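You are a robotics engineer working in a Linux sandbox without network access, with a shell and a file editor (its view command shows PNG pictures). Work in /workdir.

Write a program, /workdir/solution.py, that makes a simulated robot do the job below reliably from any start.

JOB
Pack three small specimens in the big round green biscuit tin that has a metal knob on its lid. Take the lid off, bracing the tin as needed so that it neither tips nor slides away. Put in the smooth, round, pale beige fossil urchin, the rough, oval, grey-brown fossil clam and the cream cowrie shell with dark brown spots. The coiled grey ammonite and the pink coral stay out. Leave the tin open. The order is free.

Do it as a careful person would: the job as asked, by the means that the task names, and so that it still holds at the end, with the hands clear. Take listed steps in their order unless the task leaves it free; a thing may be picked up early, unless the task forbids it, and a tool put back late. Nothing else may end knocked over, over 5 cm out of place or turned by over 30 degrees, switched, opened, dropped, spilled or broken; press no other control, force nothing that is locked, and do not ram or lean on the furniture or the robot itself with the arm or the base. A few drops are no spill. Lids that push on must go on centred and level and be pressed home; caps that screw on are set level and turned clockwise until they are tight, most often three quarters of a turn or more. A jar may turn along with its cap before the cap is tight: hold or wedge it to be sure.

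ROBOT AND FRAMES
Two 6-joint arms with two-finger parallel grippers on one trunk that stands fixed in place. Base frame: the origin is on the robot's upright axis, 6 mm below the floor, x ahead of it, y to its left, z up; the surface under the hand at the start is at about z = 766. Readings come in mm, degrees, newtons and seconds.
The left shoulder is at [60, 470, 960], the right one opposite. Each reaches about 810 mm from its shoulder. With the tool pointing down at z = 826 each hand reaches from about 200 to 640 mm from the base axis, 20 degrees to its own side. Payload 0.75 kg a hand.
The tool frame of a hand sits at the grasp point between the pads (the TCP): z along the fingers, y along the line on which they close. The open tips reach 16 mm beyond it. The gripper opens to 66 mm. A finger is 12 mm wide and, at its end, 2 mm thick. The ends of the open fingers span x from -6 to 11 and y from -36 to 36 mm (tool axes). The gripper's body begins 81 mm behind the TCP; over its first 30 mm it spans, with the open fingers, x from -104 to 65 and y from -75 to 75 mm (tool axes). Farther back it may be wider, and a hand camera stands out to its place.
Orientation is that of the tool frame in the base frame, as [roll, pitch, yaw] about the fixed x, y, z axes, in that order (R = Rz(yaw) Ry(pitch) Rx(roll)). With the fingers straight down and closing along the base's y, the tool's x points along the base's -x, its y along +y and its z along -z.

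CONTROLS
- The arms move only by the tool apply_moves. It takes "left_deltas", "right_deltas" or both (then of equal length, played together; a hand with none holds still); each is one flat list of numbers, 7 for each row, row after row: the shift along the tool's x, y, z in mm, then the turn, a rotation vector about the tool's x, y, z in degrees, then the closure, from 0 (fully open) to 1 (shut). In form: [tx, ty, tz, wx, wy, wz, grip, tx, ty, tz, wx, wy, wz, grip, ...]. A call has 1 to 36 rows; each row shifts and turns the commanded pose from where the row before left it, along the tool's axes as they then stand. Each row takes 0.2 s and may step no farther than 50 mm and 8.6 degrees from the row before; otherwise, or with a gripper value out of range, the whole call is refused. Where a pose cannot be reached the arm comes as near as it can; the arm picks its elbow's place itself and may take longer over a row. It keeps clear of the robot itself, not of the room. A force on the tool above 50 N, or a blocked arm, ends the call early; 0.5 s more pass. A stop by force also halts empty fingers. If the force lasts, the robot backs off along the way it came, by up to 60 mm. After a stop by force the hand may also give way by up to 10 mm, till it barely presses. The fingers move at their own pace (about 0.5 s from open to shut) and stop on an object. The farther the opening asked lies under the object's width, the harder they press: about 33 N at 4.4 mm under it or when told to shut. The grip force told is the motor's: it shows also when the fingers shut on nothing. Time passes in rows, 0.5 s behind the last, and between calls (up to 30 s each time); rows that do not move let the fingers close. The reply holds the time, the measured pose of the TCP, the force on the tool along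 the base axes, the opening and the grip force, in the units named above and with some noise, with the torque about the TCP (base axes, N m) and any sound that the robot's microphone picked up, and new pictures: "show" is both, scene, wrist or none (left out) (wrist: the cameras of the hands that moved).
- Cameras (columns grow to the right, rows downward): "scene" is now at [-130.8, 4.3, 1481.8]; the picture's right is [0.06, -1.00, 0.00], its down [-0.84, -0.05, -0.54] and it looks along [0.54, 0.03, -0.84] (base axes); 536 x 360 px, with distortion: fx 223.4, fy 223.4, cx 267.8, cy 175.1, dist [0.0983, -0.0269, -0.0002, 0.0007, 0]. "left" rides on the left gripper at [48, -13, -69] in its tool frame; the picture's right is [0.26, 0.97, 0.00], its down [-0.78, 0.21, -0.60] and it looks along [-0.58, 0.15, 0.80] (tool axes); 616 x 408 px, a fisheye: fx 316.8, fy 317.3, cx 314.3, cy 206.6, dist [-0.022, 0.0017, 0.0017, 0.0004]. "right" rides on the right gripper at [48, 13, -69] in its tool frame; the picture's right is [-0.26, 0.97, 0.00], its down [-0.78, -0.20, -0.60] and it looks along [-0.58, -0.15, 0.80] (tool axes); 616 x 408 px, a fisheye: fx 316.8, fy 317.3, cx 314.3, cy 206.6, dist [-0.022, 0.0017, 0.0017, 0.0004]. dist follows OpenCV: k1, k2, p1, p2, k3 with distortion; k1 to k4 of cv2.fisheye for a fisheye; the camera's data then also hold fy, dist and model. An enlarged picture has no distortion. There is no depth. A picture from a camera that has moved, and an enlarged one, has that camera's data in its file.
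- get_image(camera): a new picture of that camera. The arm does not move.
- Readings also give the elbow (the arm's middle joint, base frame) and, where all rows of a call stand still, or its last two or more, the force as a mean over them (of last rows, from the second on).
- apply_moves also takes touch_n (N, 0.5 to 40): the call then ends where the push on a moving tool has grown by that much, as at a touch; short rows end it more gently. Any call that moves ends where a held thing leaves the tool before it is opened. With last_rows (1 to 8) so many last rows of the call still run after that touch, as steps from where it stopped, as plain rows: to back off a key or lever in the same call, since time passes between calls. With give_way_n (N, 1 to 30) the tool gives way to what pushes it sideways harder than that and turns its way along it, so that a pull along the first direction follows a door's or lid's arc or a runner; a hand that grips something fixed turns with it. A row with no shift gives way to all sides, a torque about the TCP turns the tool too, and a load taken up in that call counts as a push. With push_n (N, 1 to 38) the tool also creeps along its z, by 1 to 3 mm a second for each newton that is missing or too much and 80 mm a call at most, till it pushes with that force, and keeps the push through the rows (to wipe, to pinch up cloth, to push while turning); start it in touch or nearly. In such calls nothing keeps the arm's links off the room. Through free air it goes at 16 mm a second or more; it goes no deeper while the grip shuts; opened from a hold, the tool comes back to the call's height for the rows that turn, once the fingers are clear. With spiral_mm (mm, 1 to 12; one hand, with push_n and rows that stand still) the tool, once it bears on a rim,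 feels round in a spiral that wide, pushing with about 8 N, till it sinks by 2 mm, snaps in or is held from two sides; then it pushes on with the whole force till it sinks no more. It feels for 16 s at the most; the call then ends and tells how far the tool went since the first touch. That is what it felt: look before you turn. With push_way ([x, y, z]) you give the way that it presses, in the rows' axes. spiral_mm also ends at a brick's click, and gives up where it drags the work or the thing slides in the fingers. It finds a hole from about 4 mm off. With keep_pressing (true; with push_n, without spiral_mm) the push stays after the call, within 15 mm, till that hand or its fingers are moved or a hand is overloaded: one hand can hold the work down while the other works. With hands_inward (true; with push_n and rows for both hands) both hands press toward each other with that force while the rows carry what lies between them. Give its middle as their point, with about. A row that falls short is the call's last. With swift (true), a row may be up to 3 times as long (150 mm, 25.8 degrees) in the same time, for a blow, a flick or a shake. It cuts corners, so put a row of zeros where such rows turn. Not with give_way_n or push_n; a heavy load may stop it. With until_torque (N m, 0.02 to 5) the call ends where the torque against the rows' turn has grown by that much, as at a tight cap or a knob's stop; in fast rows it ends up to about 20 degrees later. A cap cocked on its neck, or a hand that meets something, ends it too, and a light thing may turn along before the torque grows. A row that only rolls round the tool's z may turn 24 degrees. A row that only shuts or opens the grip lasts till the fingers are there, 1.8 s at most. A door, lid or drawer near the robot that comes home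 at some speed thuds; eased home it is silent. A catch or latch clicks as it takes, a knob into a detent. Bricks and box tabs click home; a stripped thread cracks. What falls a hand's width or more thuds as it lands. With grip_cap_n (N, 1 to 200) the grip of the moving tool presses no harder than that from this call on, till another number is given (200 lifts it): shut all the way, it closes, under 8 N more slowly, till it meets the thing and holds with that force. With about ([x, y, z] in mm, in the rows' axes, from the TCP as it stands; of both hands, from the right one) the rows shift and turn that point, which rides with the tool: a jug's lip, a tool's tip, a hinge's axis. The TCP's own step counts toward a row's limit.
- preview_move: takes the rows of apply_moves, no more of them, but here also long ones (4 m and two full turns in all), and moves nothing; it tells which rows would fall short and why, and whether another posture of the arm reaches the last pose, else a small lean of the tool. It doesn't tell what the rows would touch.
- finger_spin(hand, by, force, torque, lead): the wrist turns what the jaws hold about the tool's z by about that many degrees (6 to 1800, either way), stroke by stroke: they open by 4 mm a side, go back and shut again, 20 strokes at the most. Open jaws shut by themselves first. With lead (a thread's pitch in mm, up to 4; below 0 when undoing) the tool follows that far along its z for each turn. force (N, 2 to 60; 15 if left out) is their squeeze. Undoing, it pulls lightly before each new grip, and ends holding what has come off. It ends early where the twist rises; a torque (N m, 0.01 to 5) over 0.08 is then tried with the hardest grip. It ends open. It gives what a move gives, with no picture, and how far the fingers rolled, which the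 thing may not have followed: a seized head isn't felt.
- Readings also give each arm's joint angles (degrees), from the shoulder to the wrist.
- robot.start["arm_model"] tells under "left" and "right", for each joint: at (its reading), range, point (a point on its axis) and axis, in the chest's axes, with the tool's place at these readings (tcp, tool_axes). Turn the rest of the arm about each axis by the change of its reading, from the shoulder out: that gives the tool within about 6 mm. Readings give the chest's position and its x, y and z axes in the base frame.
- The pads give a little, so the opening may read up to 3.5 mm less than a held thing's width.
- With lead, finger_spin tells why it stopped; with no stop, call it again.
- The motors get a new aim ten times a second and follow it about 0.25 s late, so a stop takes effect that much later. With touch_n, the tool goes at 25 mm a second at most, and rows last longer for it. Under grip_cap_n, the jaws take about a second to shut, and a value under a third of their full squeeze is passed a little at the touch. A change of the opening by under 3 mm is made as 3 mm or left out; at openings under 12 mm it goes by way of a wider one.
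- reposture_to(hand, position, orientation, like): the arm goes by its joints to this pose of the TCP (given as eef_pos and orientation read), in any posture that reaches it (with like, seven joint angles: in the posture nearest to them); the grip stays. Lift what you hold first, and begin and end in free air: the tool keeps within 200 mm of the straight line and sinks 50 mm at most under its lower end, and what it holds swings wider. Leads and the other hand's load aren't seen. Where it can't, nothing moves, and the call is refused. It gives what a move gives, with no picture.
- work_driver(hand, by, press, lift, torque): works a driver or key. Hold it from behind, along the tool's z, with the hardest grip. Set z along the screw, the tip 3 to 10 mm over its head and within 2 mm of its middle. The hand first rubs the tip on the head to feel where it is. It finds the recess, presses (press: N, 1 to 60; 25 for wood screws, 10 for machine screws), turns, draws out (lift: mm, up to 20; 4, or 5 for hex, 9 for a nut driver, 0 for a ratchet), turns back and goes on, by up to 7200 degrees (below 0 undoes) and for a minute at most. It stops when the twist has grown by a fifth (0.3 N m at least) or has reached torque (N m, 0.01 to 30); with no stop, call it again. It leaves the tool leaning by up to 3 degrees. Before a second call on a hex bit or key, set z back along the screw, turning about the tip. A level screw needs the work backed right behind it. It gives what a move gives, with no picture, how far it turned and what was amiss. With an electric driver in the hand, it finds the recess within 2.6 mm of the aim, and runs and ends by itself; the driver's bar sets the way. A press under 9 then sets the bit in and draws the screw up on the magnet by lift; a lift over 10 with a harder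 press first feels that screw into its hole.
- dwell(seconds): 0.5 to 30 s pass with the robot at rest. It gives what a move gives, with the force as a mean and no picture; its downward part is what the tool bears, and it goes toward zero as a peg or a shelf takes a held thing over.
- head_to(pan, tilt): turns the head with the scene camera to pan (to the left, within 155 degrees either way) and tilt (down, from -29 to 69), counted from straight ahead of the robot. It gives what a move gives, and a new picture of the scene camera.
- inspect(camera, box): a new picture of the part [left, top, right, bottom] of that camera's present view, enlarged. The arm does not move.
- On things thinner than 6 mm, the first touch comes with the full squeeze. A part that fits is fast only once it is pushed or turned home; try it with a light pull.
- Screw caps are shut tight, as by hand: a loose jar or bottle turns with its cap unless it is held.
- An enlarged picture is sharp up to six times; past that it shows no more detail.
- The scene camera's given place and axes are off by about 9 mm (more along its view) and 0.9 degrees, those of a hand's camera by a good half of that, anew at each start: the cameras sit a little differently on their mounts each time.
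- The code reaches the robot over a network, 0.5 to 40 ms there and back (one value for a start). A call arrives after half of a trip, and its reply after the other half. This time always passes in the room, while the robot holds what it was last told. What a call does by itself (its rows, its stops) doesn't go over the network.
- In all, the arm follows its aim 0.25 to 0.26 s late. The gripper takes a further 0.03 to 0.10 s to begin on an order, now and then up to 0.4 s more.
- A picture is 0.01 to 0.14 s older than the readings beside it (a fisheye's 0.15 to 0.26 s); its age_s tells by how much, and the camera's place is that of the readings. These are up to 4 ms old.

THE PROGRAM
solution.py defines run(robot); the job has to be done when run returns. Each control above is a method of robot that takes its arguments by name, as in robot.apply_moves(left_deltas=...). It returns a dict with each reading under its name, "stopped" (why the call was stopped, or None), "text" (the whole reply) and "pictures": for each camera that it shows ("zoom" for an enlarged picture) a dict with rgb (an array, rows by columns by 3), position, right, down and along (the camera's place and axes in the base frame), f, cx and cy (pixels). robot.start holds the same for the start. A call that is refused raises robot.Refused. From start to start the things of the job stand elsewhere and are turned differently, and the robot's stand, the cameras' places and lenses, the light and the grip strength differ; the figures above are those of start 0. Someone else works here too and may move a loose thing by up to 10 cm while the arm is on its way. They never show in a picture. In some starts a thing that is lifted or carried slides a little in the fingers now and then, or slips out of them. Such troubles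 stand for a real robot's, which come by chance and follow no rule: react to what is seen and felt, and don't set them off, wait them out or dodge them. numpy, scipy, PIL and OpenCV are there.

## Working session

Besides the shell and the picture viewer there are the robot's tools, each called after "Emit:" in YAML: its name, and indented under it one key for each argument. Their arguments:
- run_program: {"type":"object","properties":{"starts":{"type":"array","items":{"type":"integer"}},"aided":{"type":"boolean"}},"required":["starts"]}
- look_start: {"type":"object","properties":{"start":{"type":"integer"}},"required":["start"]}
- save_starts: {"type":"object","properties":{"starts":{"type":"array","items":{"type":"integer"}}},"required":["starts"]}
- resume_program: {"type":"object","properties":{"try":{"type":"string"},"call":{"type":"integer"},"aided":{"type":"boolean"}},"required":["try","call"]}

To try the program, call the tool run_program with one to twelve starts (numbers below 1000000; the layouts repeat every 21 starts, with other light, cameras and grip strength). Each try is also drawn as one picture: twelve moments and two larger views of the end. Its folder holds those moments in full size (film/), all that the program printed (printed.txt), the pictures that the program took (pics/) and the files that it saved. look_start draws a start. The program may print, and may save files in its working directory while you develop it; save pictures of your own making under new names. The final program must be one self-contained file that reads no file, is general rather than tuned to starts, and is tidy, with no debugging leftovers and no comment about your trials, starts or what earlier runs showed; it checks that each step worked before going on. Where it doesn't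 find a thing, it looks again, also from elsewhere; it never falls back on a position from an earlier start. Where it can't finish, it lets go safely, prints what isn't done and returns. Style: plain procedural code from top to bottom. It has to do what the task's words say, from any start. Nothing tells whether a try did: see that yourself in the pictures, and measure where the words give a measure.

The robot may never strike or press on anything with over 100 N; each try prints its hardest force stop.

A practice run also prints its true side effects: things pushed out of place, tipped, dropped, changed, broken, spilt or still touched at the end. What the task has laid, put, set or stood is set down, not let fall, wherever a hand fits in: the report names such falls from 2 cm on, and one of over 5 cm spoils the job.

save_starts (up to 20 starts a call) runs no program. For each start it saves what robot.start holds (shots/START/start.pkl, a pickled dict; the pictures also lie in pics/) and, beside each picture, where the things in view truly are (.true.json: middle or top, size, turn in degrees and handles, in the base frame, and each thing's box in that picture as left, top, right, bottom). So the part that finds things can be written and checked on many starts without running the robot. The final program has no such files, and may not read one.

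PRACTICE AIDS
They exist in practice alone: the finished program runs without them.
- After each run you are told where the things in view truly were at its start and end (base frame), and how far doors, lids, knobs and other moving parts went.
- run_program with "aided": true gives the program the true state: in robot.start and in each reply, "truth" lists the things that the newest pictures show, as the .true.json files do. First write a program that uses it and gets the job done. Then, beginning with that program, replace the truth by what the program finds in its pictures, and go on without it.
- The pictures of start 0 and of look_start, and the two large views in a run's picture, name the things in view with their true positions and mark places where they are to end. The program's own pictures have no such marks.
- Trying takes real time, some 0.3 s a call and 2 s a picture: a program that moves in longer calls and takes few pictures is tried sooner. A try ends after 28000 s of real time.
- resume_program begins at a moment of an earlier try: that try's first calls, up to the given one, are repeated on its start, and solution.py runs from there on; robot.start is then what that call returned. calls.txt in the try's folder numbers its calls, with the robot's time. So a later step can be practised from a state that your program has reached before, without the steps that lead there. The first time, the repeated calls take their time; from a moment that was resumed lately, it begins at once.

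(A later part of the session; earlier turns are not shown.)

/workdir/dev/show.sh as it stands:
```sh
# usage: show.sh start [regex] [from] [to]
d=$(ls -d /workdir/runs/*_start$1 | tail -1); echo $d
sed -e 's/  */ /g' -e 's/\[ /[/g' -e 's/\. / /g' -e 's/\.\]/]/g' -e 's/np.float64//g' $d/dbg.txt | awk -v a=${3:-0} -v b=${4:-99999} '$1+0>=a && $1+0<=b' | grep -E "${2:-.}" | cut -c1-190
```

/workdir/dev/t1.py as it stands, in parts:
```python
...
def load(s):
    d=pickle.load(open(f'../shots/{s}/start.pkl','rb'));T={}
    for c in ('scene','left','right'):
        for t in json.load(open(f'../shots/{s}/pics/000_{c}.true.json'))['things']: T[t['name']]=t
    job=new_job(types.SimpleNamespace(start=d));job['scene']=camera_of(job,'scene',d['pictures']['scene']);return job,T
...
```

View /tmp/a.png

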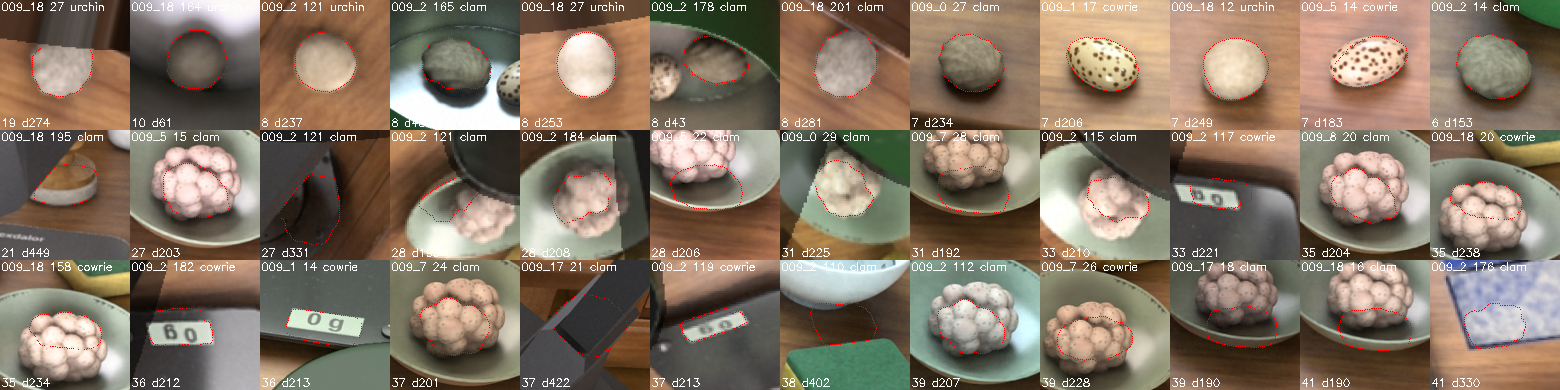

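```bash
cd /workdir; cat runs/009_start{1,2,5,17}/dbg.txt | grep -E "rim|scene tin" | awk '{print $3,$4,$5,$7,$9}' | tr '\n' ';'; echo; bash dev/show.sh 2 'FAIL|choices|over|!!|grip . 0.00|expected|packing' 56 | grep -v "left tin" | cut -c1-130; bash dev/show.sh 5 'FAIL' 88 112| cut -c1-130;  bash dev/show.sh 1 'choices|over|!!|packing' 50| cut -c1-130; cat > dev/jumps.py <<'E'
import pickle,sys,glob,numpy as np
for d in sorted(glob.glob('/workdir/runs/%s_start*'%sys.argv[1])):
    L=pickle.load(open(d+'/log.pkl','rb')); last={}; g=(66,66)
    for i,(n,kw,r) in enumerate(L):
        held=max(g)>5 if i else False
        if 'left_grip_force' in r: g=(r['left_grip_force'],r['right_grip_force'])
        for t in r.get('truth',[]):
            if 'size' not in t: continue
            c=np.array(t['centre']); near=min(np.linalg.norm(c-r.get(h+'_eef_pos',c)) for h in ('left','right'))
            if t['name'] in last and np.linalg.norm(c-last[t['name']])>6 and not (max(g)>5 and near<60): print(d[-8:],i,t['name'],last[t['name']],'->',c,'hand dist %.0f'%near)
            last[t['name']]=c
E
python3 dev/jumps.py 009
```

```text
scene tin OK 0.91 1.00;scene tin OK 0.88 1.00;left rim OK 0.73 0.35;left rim FAIL 0.77 0.42;left rim OK 0.79 0.51;scene tin OK 0.88 0.99;left rim OK 0.73 0.36;left rim OK 0.77 0.50;right rim OK 0.74 0.43;scene tin OK 0.88 1.00;left rim OK 0.73 0.36;left rim OK 0.81 0.54;scene tin OK 0.91 1.00;scene tin OK 0.89 1.00;left rim OK 0.72 0.30;left rim OK 0.76 0.42;scene tin OK 0.89 1.00;left rim OK 0.72 0.30;left rim OK 0.78 0.47;scene tin OK 0.86 0.98;left rim FAIL 0.69 0.29;left rim OK 0.80 0.57;scene tin OK 0.91 1.00;scene tin OK 0.88 1.00;left rim OK 0.73 0.34;left rim OK 0.75 0.40;scene tin OK 0.87 1.00;left rim OK 0.71 0.32;left rim OK 0.78 0.45;scene tin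 OK 0.92 1.00;scene tin OK 0.92 1.00;right rim FAIL 0.74 0.36;right rim OK 0.78 0.47;scene tin OK 0.90 1.00;right rim FAIL 0.73 0.35;right rim OK 0.79 0.51;
/workdir/runs/009_start2
 67 grip l 0.00 -> 35.20 32.70
 67 expected ((38.08062891906682), (0.0980202814959222))
 71 packing cowrie q 15.15 worth 14.54 [45 -9 -0]
 83 over 2.57
 89 choices [((0.1), 'urchin', 'left'), ((8.5), 'urchin', 'right'), ((4.8), 'clam', 'left'), ((12.7), 'clam', 'right')]
 98 see left urchin FAIL sc 0.46 vis 0.57 sur 0.0 res 0.00 err [-35 87.9 0.2] size [1.2 0.1 0.3] yaw -10 desk -0.9
121 choices [((7.3), 'urchin', 'left'), ((17.0), 'urchin', 'right'), ((5.4), 'clam', 'left'), ((13.9), 'clam', 'right')]
133 grip l 0.00 -> 49.50 33.00
133 expected ((52.25332933509998), (1.6206585930422333))
137 packing clam q 13.97 worth 13.97 [9 36 -0]
150 over 3.38
156 choices [((4.4), 'urchin', 'left'), ((14.4), 'urchin', 'right')]
158 see left urchin FAIL sc 0.45 vis 0.73 sur 0.0 res 0.00 err [43.8 173.8 1.9] size [5 2.3 3.3] yaw -86 desk -0.7
184 choices [((6.5), 'urchin', 'left'), ((14.6), 'urchin', 'right')]
196 grip l 0.00 -> 45.40 33.30
196 expected ((47.29742856640372), (0.5001510455277116))
200 see left rim FAIL sc 0.69 vis 0.29 sur 0.0 res 0.00 err [-1.2 -3.9] r,h [96.9 85.5] desk -1.0
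200 packing urchin q 15.82 worth 15.82 [-36 0 0]
214 over -2.72
/workdir/runs/009_start5
 97 see left tin FAIL sc 0.64 vis 0.23 sur 0.0 res 0.00 err [1.4 -5.9] r,h [97 85.5] desk 5.0
 97 see left urchin FAIL sc 0.37 vis 0.56 sur 0.0 res 0.00 err [-34 75.7 5.7] size [1.7 0.6 1.4] yaw -16 desk 5.0
/workdir/runs/009_start1
 55 choices [((8.7), 'urchin', 'right'), ((0.1), 'clam', 'left'), ((8.6), 'clam', 'right'), ((0.5), 'cowrie', 'left')]
 71 packing clam q 14.51 worth 7.05 [54 0 -0]
 82 over 2.75
 90 choices [((8.6), 'urchin', 'right'), ((0.5), 'cowrie', 'left')]
106 packing cowrie q 13.25 worth 10.64 [9 27 -0]
116 over 5.01
122 choices [((8.7), 'urchin', 'right')]
149 over 0.17
155 choices [((3.0), 'urchin', 'left'), ((11.1), 'urchin', 'right')]
172 packing urchin q 9.02 worth 9.02 [18 -36 -0]
183 over 1.54
9_start1 39 moss crumb [577. 716. 761.] -> [557. 765. 760.] hand dist 363
9_start1 39 moss crumb [557. 765. 760.] -> [613. 758. 761.] hand dist 373
9_start1 39 moss crumb [613. 758. 761.] -> [583. 778. 761.] hand dist 381
9_start1 40 moss crumb [583. 778. 761.] -> [577. 716. 761.] hand dist 320
9_start1 40 moss crumb [577. 716. 761.] -> [557. 765. 760.] hand dist 361
9_start1 40 moss crumb [557. 765. 760.] -> [613. 758. 761.] hand dist 371
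9_start1 40 moss crumb [613. 758. 761.] -> [583. 778. 761.] hand dist 379
9_start1 41 moss crumb [583. 778. 761.] -> [577. 716. 761.] hand dist 316
9_start1 41 moss crumb [577. 716. 761.] -> [557. 765. 760.] hand dist 357
9_start1 41 moss crumb [557. 765. 760.] -> [613. 758. 761.] hand dist 367
9_start1 41 moss crumb [613. 758. 761.] -> [583. 778. 761.] hand dist 376
9_start1 42 moss crumb [583. 778. 761.] -> [577. 716. 761.] hand dist 313
9_start1 42 moss crumb [577. 716. 761.] -> [557. 765. 760.] hand dist 354
9_start1 42 moss crumb [557. 765. 760.] -> [613. 758. 761.] hand dist 365
9_start1 42 moss crumb [613. 758. 761.] -> [583. 778. 761.] hand dist 373
9_start1 43 moss crumb [583. 778. 761.] -> [577. 716. 761.] hand dist 312
9_start1 43 moss crumb [577. 716. 761.] -> [557. 765. 760.] hand dist 353
9_start1 43 moss crumb [557. 765. 760.] -> [613. 758. 761.] hand dist 363
9_start1 43 moss crumb [613. 758. 761.] -> [583. 778. 761.] hand dist 372
9_start1 44 moss crumb [583. 778. 761.] -> [577. 716. 761.] hand dist 311
9_start1 44 moss crumb [577. 716. 761.] -> [557. 765. 760.] hand dist 353
9_start1 44 moss crumb [557. 765. 760.] -> [613. 758. 761.] hand dist 363
9_start1 44 moss crumb [613. 758. 761.] -> [583. 778. 761.] hand dist 372
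9_start1 45 moss crumb [583. 778. 761.] -> [577. 716. 761.] hand dist 311
9_start1 45 moss crumb [577. 716. 761.] -> [557. 765. 760.] hand dist 352
9_start1 45 moss crumb [557. 765. 760.] -> [613. 758. 761.] hand dist 363
9_start1 45 moss crumb [613. 758. 761.] -> [583. 778. 761.] hand dist 371
9_start1 46 moss crumb [583. 778. 761.] -> [577. 716. 761.] hand dist 311
9_start1 46 moss crumb [577. 716. 761.] -> [557. 765. 760.] hand dist 352
9_start1 46 moss crumb [557. 765. 760.] -> [613. 758. 761.] hand dist 362
9_start1 46 moss crumb [613. 758. 761.] -> [583. 778. 761.] hand dist 371
9_start1 47 moss crumb [583. 778. 761.] -> [577. 716. 761.] hand dist 310
9_start1 47 moss crumb [577. 716. 761.] -> [557. 765. 760.] hand dist 352
9_start1 47 moss crumb [557. 765. 760.] -> [613. 758. 761.] hand dist 362
9_start1 47 moss crumb [613. 758. 761.] -> [583. 778. 761.] hand dist 371
9_start1 48 moss crumb [583. 778. 761.] -> [577. 716. 761.] hand dist 310
9_start1 48 moss crumb [577. 716. 761.] -> [557. 765. 760.] hand dist 352
9_start1 48 moss crumb [557. 765. 760.] -> [613. 758. 761.] hand dist 361
9_start1 48 moss crumb [613. 758. 761.] -> [583. 778. 761.] hand dist 370
9_start1 49 moss crumb [583. 778. 761.] -> [577. 716. 761.] hand dist 310
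9_start1 49 moss crumb [577. 716. 761.] -> [557. 765. 760.] hand dist 352
9_start1 49 moss crumb [557. 765. 760.] -> [613. 758. 761.] hand dist 361
9_start1 49 moss crumb [613. 758. 761.] -> [583. 778. 761.] hand dist 371
9_start1 50 moss crumb [583. 778. 761.] -> [577. 716. 761.] hand dist 311
9_start1 50 moss crumb [577. 716. 761.] -> [557. 765. 760.] hand dist 353
9_start1 50 moss crumb [557. 765. 760.] -> [613. 758. 761.] hand dist 363
9_start1 50 moss crumb [613. 758. 761.] -> [583. 778. 761.] hand dist 372
9_start1 51 moss crumb [583. 778. 761.] -> [577. 716. 761.] hand dist 339
9_start1 51 moss crumb [577. 716. 761.] -> [557. 765. 760.] hand dist 378
9_start1 51 moss crumb [557. 765. 760.] -> [613. 758. 761.] hand dist 387
9_start1 51 moss crumb [613. 758. 761.] -> [583. 778. 761.] hand dist 396
9_start1 52 moss crumb [583. 778. 761.] -> [577. 716. 761.] hand dist 339
9_start1 52 moss crumb [577. 716. 761.] -> [557. 765. 760.] hand dist 378
9_start1 52 moss crumb [557. 765. 760.] -> [613. 758. 761.] hand dist 387
9_start1 52 moss crumb [613. 758. 761.] -> [583. 778. 761.] hand dist 396
9_start1 84 fossil clam [589.  -6. 782.] -> [594. -11. 772.] hand dist 21
9_start1 118 cowrie shell [573.  47. 789.] -> [580.  48. 774.] hand dist 18
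9_start1 185 fossil urchin [539.  -7. 781.] -> [544. -15. 776.] hand dist 16
_start17 40 moss crumb [1064. -229.  767.] -> [1084. -180.  768.] hand dist 392
_start17 40 moss crumb [1084. -180.  768.] -> [1119. -225.  768.] hand dist 408
_start17 40 moss crumb [1119. -225.  768.] -> [1111. -189.  768.] hand dist 413
_start17 40 moss crumb [1111. -189.  768.] -> [1159. -214.  768.] hand dist 449
_start17 41 moss crumb [1159. -214.  768.] -> [1064. -229.  767.] hand dist 354
_start17 41 moss crumb [1064. -229.  767.] -> [1084. -180.  768.] hand dist 390
_start17 41 moss crumb [1084. -180.  768.] -> [1119. -225.  768.] hand dist 406
_start17 41 moss crumb [1119. -225.  768.] -> [1111. -189.  768.] hand dist 411
_start17 41 moss crumb [1111. -189.  768.] -> [1159. -214.  768.] hand dist 447
_start17 42 moss crumb [1159. -214.  768.] -> [1064. -229.  767.] hand dist 351
_start17 42 moss crumb [1064. -229.  767.] -> [1084. -180.  768.] hand dist 387
_start17 42 moss crumb [1084. -180.  768.] -> [1119. -225.  768.] hand dist 403
_start17 42 moss crumb [1119. -225.  768.] -> [1111. -189.  768.] hand dist 407
_start17 42 moss crumb [1111. -189.  768.] -> [1159. -214.  768.] hand dist 444
_start17 43 moss crumb [1159. -214.  768.] -> [1064. -229.  767.] hand dist 347
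_start17 43 moss crumb [1064. -229.  767.] -> [1084. -180.  768.] hand dist 383
_start17 43 moss crumb [1084. -180.  768.] -> [1119. -225.  768.] hand dist 400
_start17 43 moss crumb [1119. -225.  768.] -> [1111. -189.  768.] hand dist 404
_start17 43 moss crumb [1111. -189.  768.] -> [1159. -214.  768.] hand dist 441
_start17 44 moss crumb [1159. -214.  768.] -> [1064. -229.  767.] hand dist 346
_start17 44 moss crumb [1064. -229.  767.] -> [1084. -180.  768.] hand dist 382
_start17 44 moss crumb [1084. -180.  768.] -> [1119. -225.  768.] hand dist 399
_start17 44 moss crumb [1119. -225.  768.] -> [1111. -189.  768.] hand dist 404
_start17 44 moss crumb [1111. -189.  768.] -> [1159. -214.  768.] hand dist 440
_start17 45 moss crumb [1159. -214.  768.] -> [1064. -229.  767.] hand dist 347
_start17 45 moss crumb [1064. -229.  767.] -> [1084. -180.  768.] hand dist 383
_start17 45 moss crumb [1084. -180.  768.] -> [1119. -225.  768.] hand dist 400
_start17 45 moss crumb [1119. -225.  768.] -> [1111. -189.  768.] hand dist 404
_start17 45 moss crumb [1111. -189.  768.] -> [1159. -214.  768.] hand dist 441
_start17 46 moss crumb [1159. -214.  768.] -> [1064. -229.  767.] hand dist 345
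_start17 46 moss crumb [1064. -229.  767.] -> [1084. -180.  768.] hand dist 382
_start17 46 moss crumb [1084. -180.  768.] -> [1119. -225.  768.] hand dist 399
_start17 46 moss crumb [1119. -225.  768.] -> [1111. -189.  768.] hand dist 403
_start17 46 moss crumb [1111. -189.  768.] -> [1159. -214.  768.] hand dist 440
_start17 47 moss crumb [1159. -214.  768.] -> [1064. -229.  767.] hand dist 345
_start17 47 moss crumb [1064. -229.  767.] -> [1084. -180.  768.] hand dist 382
_start17 47 moss crumb [1084. -180.  768.] -> [1119. -225.  768.] hand dist 399
_start17 47 moss crumb [1119. -225.  768.] -> [1111. -189.  768.] hand dist 403
_start17 47 moss crumb [1111. -189.  768.] -> [1159. -214.  768.] hand dist 440
_start17 48 moss crumb [1159. -214.  768.] -> [1064. -229.  767.] hand dist 344
_start17 48 moss crumb [1064. -229.  767.] -> [1084. -180.  768.] hand dist 381
_start17 48 moss crumb [1084. -180.  768.] -> [1119. -225.  768.] hand dist 397
_start17 48 moss crumb [1119. -225.  768.] -> [1111. -189.  768.] hand dist 402
_start17 48 moss crumb [1111. -189.  768.] -> [1159. -214.  768.] hand dist 439
_start17 49 moss crumb [1159. -214.  768.] -> [1064. -229.  767.] hand dist 344
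_start17 49 moss crumb [1064. -229.  767.] -> [1084. -180.  768.] hand dist 380
_start17 49 moss crumb [1084. -180.  768.] -> [1119. -225.  768.] hand dist 397
_start17 49 moss crumb [1119. -225.  768.] -> [1111. -189.  768.] hand dist 401
_start17 49 moss crumb [1111. -189.  768.] -> [1159. -214.  768.] hand dist 438
_start17 50 moss crumb [1159. -214.  768.] -> [1064. -229.  767.] hand dist 343
_start17 50 moss crumb [1064. -229.  767.] -> [1084. -180.  768.] hand dist 379
_start17 50 moss crumb [1084. -180.  768.] -> [1119. -225.  768.] hand dist 396
_start17 50 moss crumb [1119. -225.  768.] -> [1111. -189.  768.] hand dist 401
_start17 50 moss crumb [1111. -189.  768.] -> [1159. -214.  768.] hand dist 437
_start17 51 moss crumb [1159. -214.  768.] -> [1064. -229.  767.] hand dist 342
_start17 51 moss crumb [1064. -229.  767.] -> [1084. -180.  768.] hand dist 379
_start17 51 moss crumb [1084. -180.  768.] -> [1119. -225.  768.] hand dist 396
_start17 51 moss crumb [1119. -225.  768.] -> [1111. -189.  768.] hand dist 400
_start17 51 moss crumb [1111. -189.  768.] -> [1159. -214.  768.] hand dist 437
_start17 52 moss crumb [1159. -214.  768.] -> [1064. -229.  767.] hand dist 365
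_start17 52 moss crumb [1064. -229.  767.] -> [1084. -180.  768.] hand dist 399
_start17 52 moss crumb [1084. -180.  768.] -> [1119. -225.  768.] hand dist 415
_start17 52 moss crumb [1119. -225.  768.] -> [1111. -189.  768.] hand dist 419
_start17 53 moss crumb [1111. -189.  768.] -> [1064. -229.  767.] hand dist 366
_start17 53 moss crumb [1064. -229.  767.] -> [1084. -180.  768.] hand dist 400
_start17 53 moss crumb [1084. -180.  768.] -> [1119. -225.  768.] hand dist 415
_start17 53 moss crumb [1119. -225.  768.] -> [1111. -189.  768.] hand dist 420
_start17 138 fossil clam [ 504. -424.  776.] -> [385. 169.  31.] hand dist 1056
_start17 139 fossil clam [385. 169.  31.] -> [335. 176.  16.] hand dist 1079
9_start2 39 moss crumb [510. 771. 761.] -> [544. 816. 762.] hand dist 377
9_start2 39 moss crumb [544. 816. 762.] -> [512. 834. 761.] hand dist 385
9_start2 39 moss crumb [512. 834. 761.] -> [563. 853. 761.] hand dist 417
9_start2 40 moss crumb [563. 853. 761.] -> [510. 771. 761.] hand dist 325
9_start2 40 moss crumb [510. 771. 761.] -> [544. 816. 762.] hand dist 376
9_start2 40 moss crumb [544. 816. 762.] -> [512. 834. 761.] hand dist 384
9_start2 40 moss crumb [512. 834. 761.] -> [563. 853. 761.] hand dist 416
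9_start2 41 moss crumb [563. 853. 761.] -> [510. 771. 761.] hand dist 322
9_start2 41 moss crumb [510. 771. 761.] -> [544. 816. 762.] hand dist 373
9_start2 41 moss crumb [544. 816. 762.] -> [512. 834. 761.] hand dist 382
9_start2 41 moss crumb [512. 834. 761.] -> [563. 853. 761.] hand dist 414
9_start2 42 moss crumb [563. 853. 761.] -> [510. 771. 761.] hand dist 319
9_start2 42 moss crumb [510. 771. 761.] -> [544. 816. 762.] hand dist 371
9_start2 42 moss crumb [544. 816. 762.] -> [512. 834. 761.] hand dist 379
9_start2 42 moss crumb [512. 834. 761.] -> [563. 853. 761.] hand dist 412
9_start2 43 moss crumb [563. 853. 761.] -> [510. 771. 761.] hand dist 317
9_start2 43 moss crumb [510. 771. 761.] -> [544. 816. 762.] hand dist 369
9_start2 43 moss crumb [544. 816. 762.] -> [512. 834. 761.] hand dist 378
9_start2 43 moss crumb [512. 834. 761.] -> [563. 853. 761.] hand dist 410
9_start2 44 moss crumb [563. 853. 761.] -> [510. 771. 761.] hand dist 317
9_start2 44 moss crumb [510. 771. 761.] -> [544. 816. 762.] hand dist 369
9_start2 44 moss crumb [544. 816. 762.] -> [512. 834. 761.] hand dist 378
9_start2 44 moss crumb [512. 834. 761.] -> [563. 853. 761.] hand dist 410
9_start2 45 moss crumb [563. 853. 761.] -> [510. 771. 761.] hand dist 316
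9_start2 45 moss crumb [510. 771. 761.] -> [544. 816. 762.] hand dist 368
9_start2 45 moss crumb [544. 816. 762.] -> [512. 834. 761.] hand dist 377
9_start2 45 moss crumb [512. 834. 761.] -> [563. 853. 761.] hand dist 409
9_start2 46 moss crumb [563. 853. 761.] -> [510. 771. 761.] hand dist 315
9_start2 46 moss crumb [510. 771. 761.] -> [544. 816. 762.] hand dist 367
9_start2 46 moss crumb [544. 816. 762.] -> [512. 834. 761.] hand dist 376
9_start2 46 moss crumb [512. 834. 761.] -> [563. 853. 761.] hand dist 408
9_start2 47 moss crumb [563. 853. 761.] -> [510. 771. 761.] hand dist 315
9_start2 47 moss crumb [510. 771. 761.] -> [544. 816. 762.] hand dist 367
9_start2 47 moss crumb [544. 816. 762.] -> [512. 834. 761.] hand dist 376
9_start2 47 moss crumb [512. 834. 761.] -> [563. 853. 761.] hand dist 408
9_start2 48 moss crumb [563. 853. 761.] -> [510. 771. 761.] hand dist 314
9_start2 48 moss crumb [510. 771. 761.] -> [544. 816. 762.] hand dist 366
9_start2 48 moss crumb [544. 816. 762.] -> [512. 834. 761.] hand dist 375
9_start2 48 moss crumb [512. 834. 761.] -> [563. 853. 761.] hand dist 407
9_start2 49 moss crumb [563. 853. 761.] -> [510. 771. 761.] hand dist 314
9_start2 49 moss crumb [510. 771. 761.] -> [544. 816. 762.] hand dist 366
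9_start2 49 moss crumb [544. 816. 762.] -> [512. 834. 761.] hand dist 376
9_start2 49 moss crumb [512. 834. 761.] -> [563. 853. 761.] hand dist 407
9_start2 50 moss crumb [563. 853. 761.] -> [510. 771. 761.] hand dist 314
9_start2 50 moss crumb [510. 771. 761.] -> [544. 816. 762.] hand dist 366
9_start2 50 moss crumb [544. 816. 762.] -> [512. 834. 761.] hand dist 376
9_start2 50 moss crumb [512. 834. 761.] -> [563. 853. 761.] hand dist 407
9_start2 51 moss crumb [563. 853. 761.] -> [510. 771. 761.] hand dist 343
9_start2 51 moss crumb [510. 771. 761.] -> [544. 816. 762.] hand dist 391
9_start2 51 moss crumb [544. 816. 762.] -> [512. 834. 761.] hand dist 400
9_start2 51 moss crumb [512. 834. 761.] -> [563. 853. 761.] hand dist 430
9_start2 52 moss crumb [563. 853. 761.] -> [510. 771. 761.] hand dist 341
9_start2 52 moss crumb [510. 771. 761.] -> [544. 816. 762.] hand dist 390
9_start2 52 moss crumb [544. 816. 762.] -> [512. 834. 761.] hand dist 399
9_start2 52 moss crumb [512. 834. 761.] -> [563. 853. 761.] hand dist 429
9_start2 85 cowrie shell [558.  49. 783.] -> [560.  48. 774.] hand dist 16
9_start2 97 fossil urchin [291.  45. 774.] -> [325. -45. 774.] hand dist 101
9_start2 152 fossil clam [558. 105. 781.] -> [560. 108. 774.] hand dist 20
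9_start5 39 moss crumb [519. 784. 759.] -> [553. 828. 760.] hand dist 406
9_start5 39 moss crumb [553. 828. 760.] -> [521. 846. 760.] hand dist 417
9_start5 40 moss crumb [521. 846. 760.] -> [519. 784. 759.] hand dist 355
9_start5 40 moss crumb [519. 784. 759.] -> [553. 828. 760.] hand dist 404
9_start5 40 moss crumb [553. 828. 760.] -> [521. 846. 760.] hand dist 415
9_start5 41 moss crumb [521. 846. 760.] -> [519. 784. 759.] hand dist 352
9_start5 41 moss crumb [519. 784. 759.] -> [553. 828. 760.] hand dist 400
9_start5 41 moss crumb [553. 828. 760.] -> [521. 846. 760.] hand dist 412
9_start5 42 moss crumb [521. 846. 760.] -> [519. 784. 759.] hand dist 349
9_start5 42 moss crumb [519. 784. 759.] -> [553. 828. 760.] hand dist 398
9_start5 42 moss crumb [553. 828. 760.] -> [521. 846. 760.] hand dist 409
9_start5 43 moss crumb [521. 846. 760.] -> [519. 784. 759.] hand dist 347
9_start5 43 moss crumb [519. 784. 759.] -> [553. 828. 760.] hand dist 396
9_start5 43 moss crumb [553. 828. 760.] -> [521. 846. 760.] hand dist 408
9_start5 44 moss crumb [521. 846. 760.] -> [519. 784. 759.] hand dist 347
9_start5 44 moss crumb [519. 784. 759.] -> [553. 828. 760.] hand dist 396
9_start5 44 moss crumb [553. 828. 760.] -> [521. 846. 760.] hand dist 408
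9_start5 45 moss crumb [521. 846. 760.] -> [519. 784. 759.] hand dist 347
9_start5 45 moss crumb [519. 784. 759.] -> [553. 828. 760.] hand dist 396
9_start5 45 moss crumb [553. 828. 760.] -> [521. 846. 760.] hand dist 408
9_start5 46 moss crumb [521. 846. 760.] -> [519. 784. 759.] hand dist 347
9_start5 46 moss crumb [519. 784. 759.] -> [553. 828. 760.] hand dist 397
9_start5 46 moss crumb [553. 828. 760.] -> [521. 846. 760.] hand dist 408
9_start5 47 moss crumb [521. 846. 760.] -> [519. 784. 759.] hand dist 347
9_start5 47 moss crumb [519. 784. 759.] -> [553. 828. 760.] hand dist 396
9_start5 47 moss crumb [553. 828. 760.] -> [521. 846. 760.] hand dist 408
9_start5 48 moss crumb [521. 846. 760.] -> [519. 784. 759.] hand dist 347
9_start5 48 moss crumb [519. 784. 759.] -> [553. 828. 760.] hand dist 396
9_start5 48 moss crumb [553. 828. 760.] -> [521. 846. 760.] hand dist 408
9_start5 49 moss crumb [521. 846. 760.] -> [519. 784. 759.] hand dist 347
9_start5 49 moss crumb [519. 784. 759.] -> [553. 828. 760.] hand dist 396
9_start5 49 moss crumb [553. 828. 760.] -> [521. 846. 760.] hand dist 408
9_start5 50 moss crumb [521. 846. 760.] -> [519. 784. 759.] hand dist 347
9_start5 50 moss crumb [519. 784. 759.] -> [553. 828. 760.] hand dist 397
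9_start5 50 moss crumb [553. 828. 760.] -> [521. 846. 760.] hand dist 409
9_start5 51 moss crumb [521. 846. 760.] -> [519. 784. 759.] hand dist 371
9_start5 51 moss crumb [519. 784. 759.] -> [553. 828. 760.] hand dist 417
9_start5 51 moss crumb [553. 828. 760.] -> [521. 846. 760.] hand dist 429
9_start5 52 moss crumb [521. 846. 760.] -> [519. 784. 759.] hand dist 372
9_start5 52 moss crumb [519. 784. 759.] -> [553. 828. 760.] hand dist 418
9_start5 52 moss crumb [553. 828. 760.] -> [521. 846. 760.] hand dist 429
9_start5 84 fossil clam [580.  66. 780.] -> [581.  63. 771.] hand dist 18
9_start5 96 fossil urchin [364. -48. 771.] -> [ 396. -129.  771.] hand dist 96
9_start5 145 fossil urchin [566. 111. 781.] -> [566. 113. 775.] hand dist 13
9_start7 45 lid [560.  30. 869.] -> [561.  30. 858.] hand dist 32
9_start8 41 moss crumb [645. 644. 769.] -> [687. 681. 769.] hand dist 384
9_start8 41 moss crumb [687. 681. 769.] -> [659. 705. 769.] hand dist 387
9_start8 42 moss crumb [659. 705. 769.] -> [645. 644. 769.] hand dist 329
9_start8 42 moss crumb [645. 644. 769.] -> [687. 681. 769.] hand dist 382
9_start8 42 moss crumb [687. 681. 769.] -> [659. 705. 769.] hand dist 385
9_start8 43 moss crumb [659. 705. 769.] -> [645. 644. 769.] hand dist 325
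9_start8 43 moss crumb [645. 644. 769.] -> [687. 681. 769.] hand dist 378
9_start8 43 moss crumb [687. 681. 769.] -> [659. 705. 769.] hand dist 382
9_start8 44 moss crumb [659. 705. 769.] -> [645. 644. 769.] hand dist 324
9_start8 44 moss crumb [645. 644. 769.] -> [687. 681. 769.] hand dist 378
9_start8 44 moss crumb [687. 681. 769.] -> [659. 705. 769.] hand dist 381
9_start8 45 lid [461. 388. 820.] -> [461. 388. 782.] hand dist 62
9_start8 45 moss crumb [659. 705. 769.] -> [645. 644. 769.] hand dist 324
9_start8 45 moss crumb [645. 644. 769.] -> [687. 681. 769.] hand dist 377
9_start8 45 moss crumb [687. 681. 769.] -> [659. 705. 769.] hand dist 381
9_start8 46 moss crumb [659. 705. 769.] -> [645. 644. 769.] hand dist 343
9_start8 46 moss crumb [645. 644. 769.] -> [687. 681. 769.] hand dist 394
9_start8 46 moss crumb [687. 681. 769.] -> [659. 705. 769.] hand dist 397
9_start8 47 moss crumb [659. 705. 769.] -> [645. 644. 769.] hand dist 343
9_start8 47 moss crumb [645. 644. 769.] -> [687. 681. 769.] hand dist 393
9_start8 47 moss crumb [687. 681. 769.] -> [659. 705. 769.] hand dist 397
```

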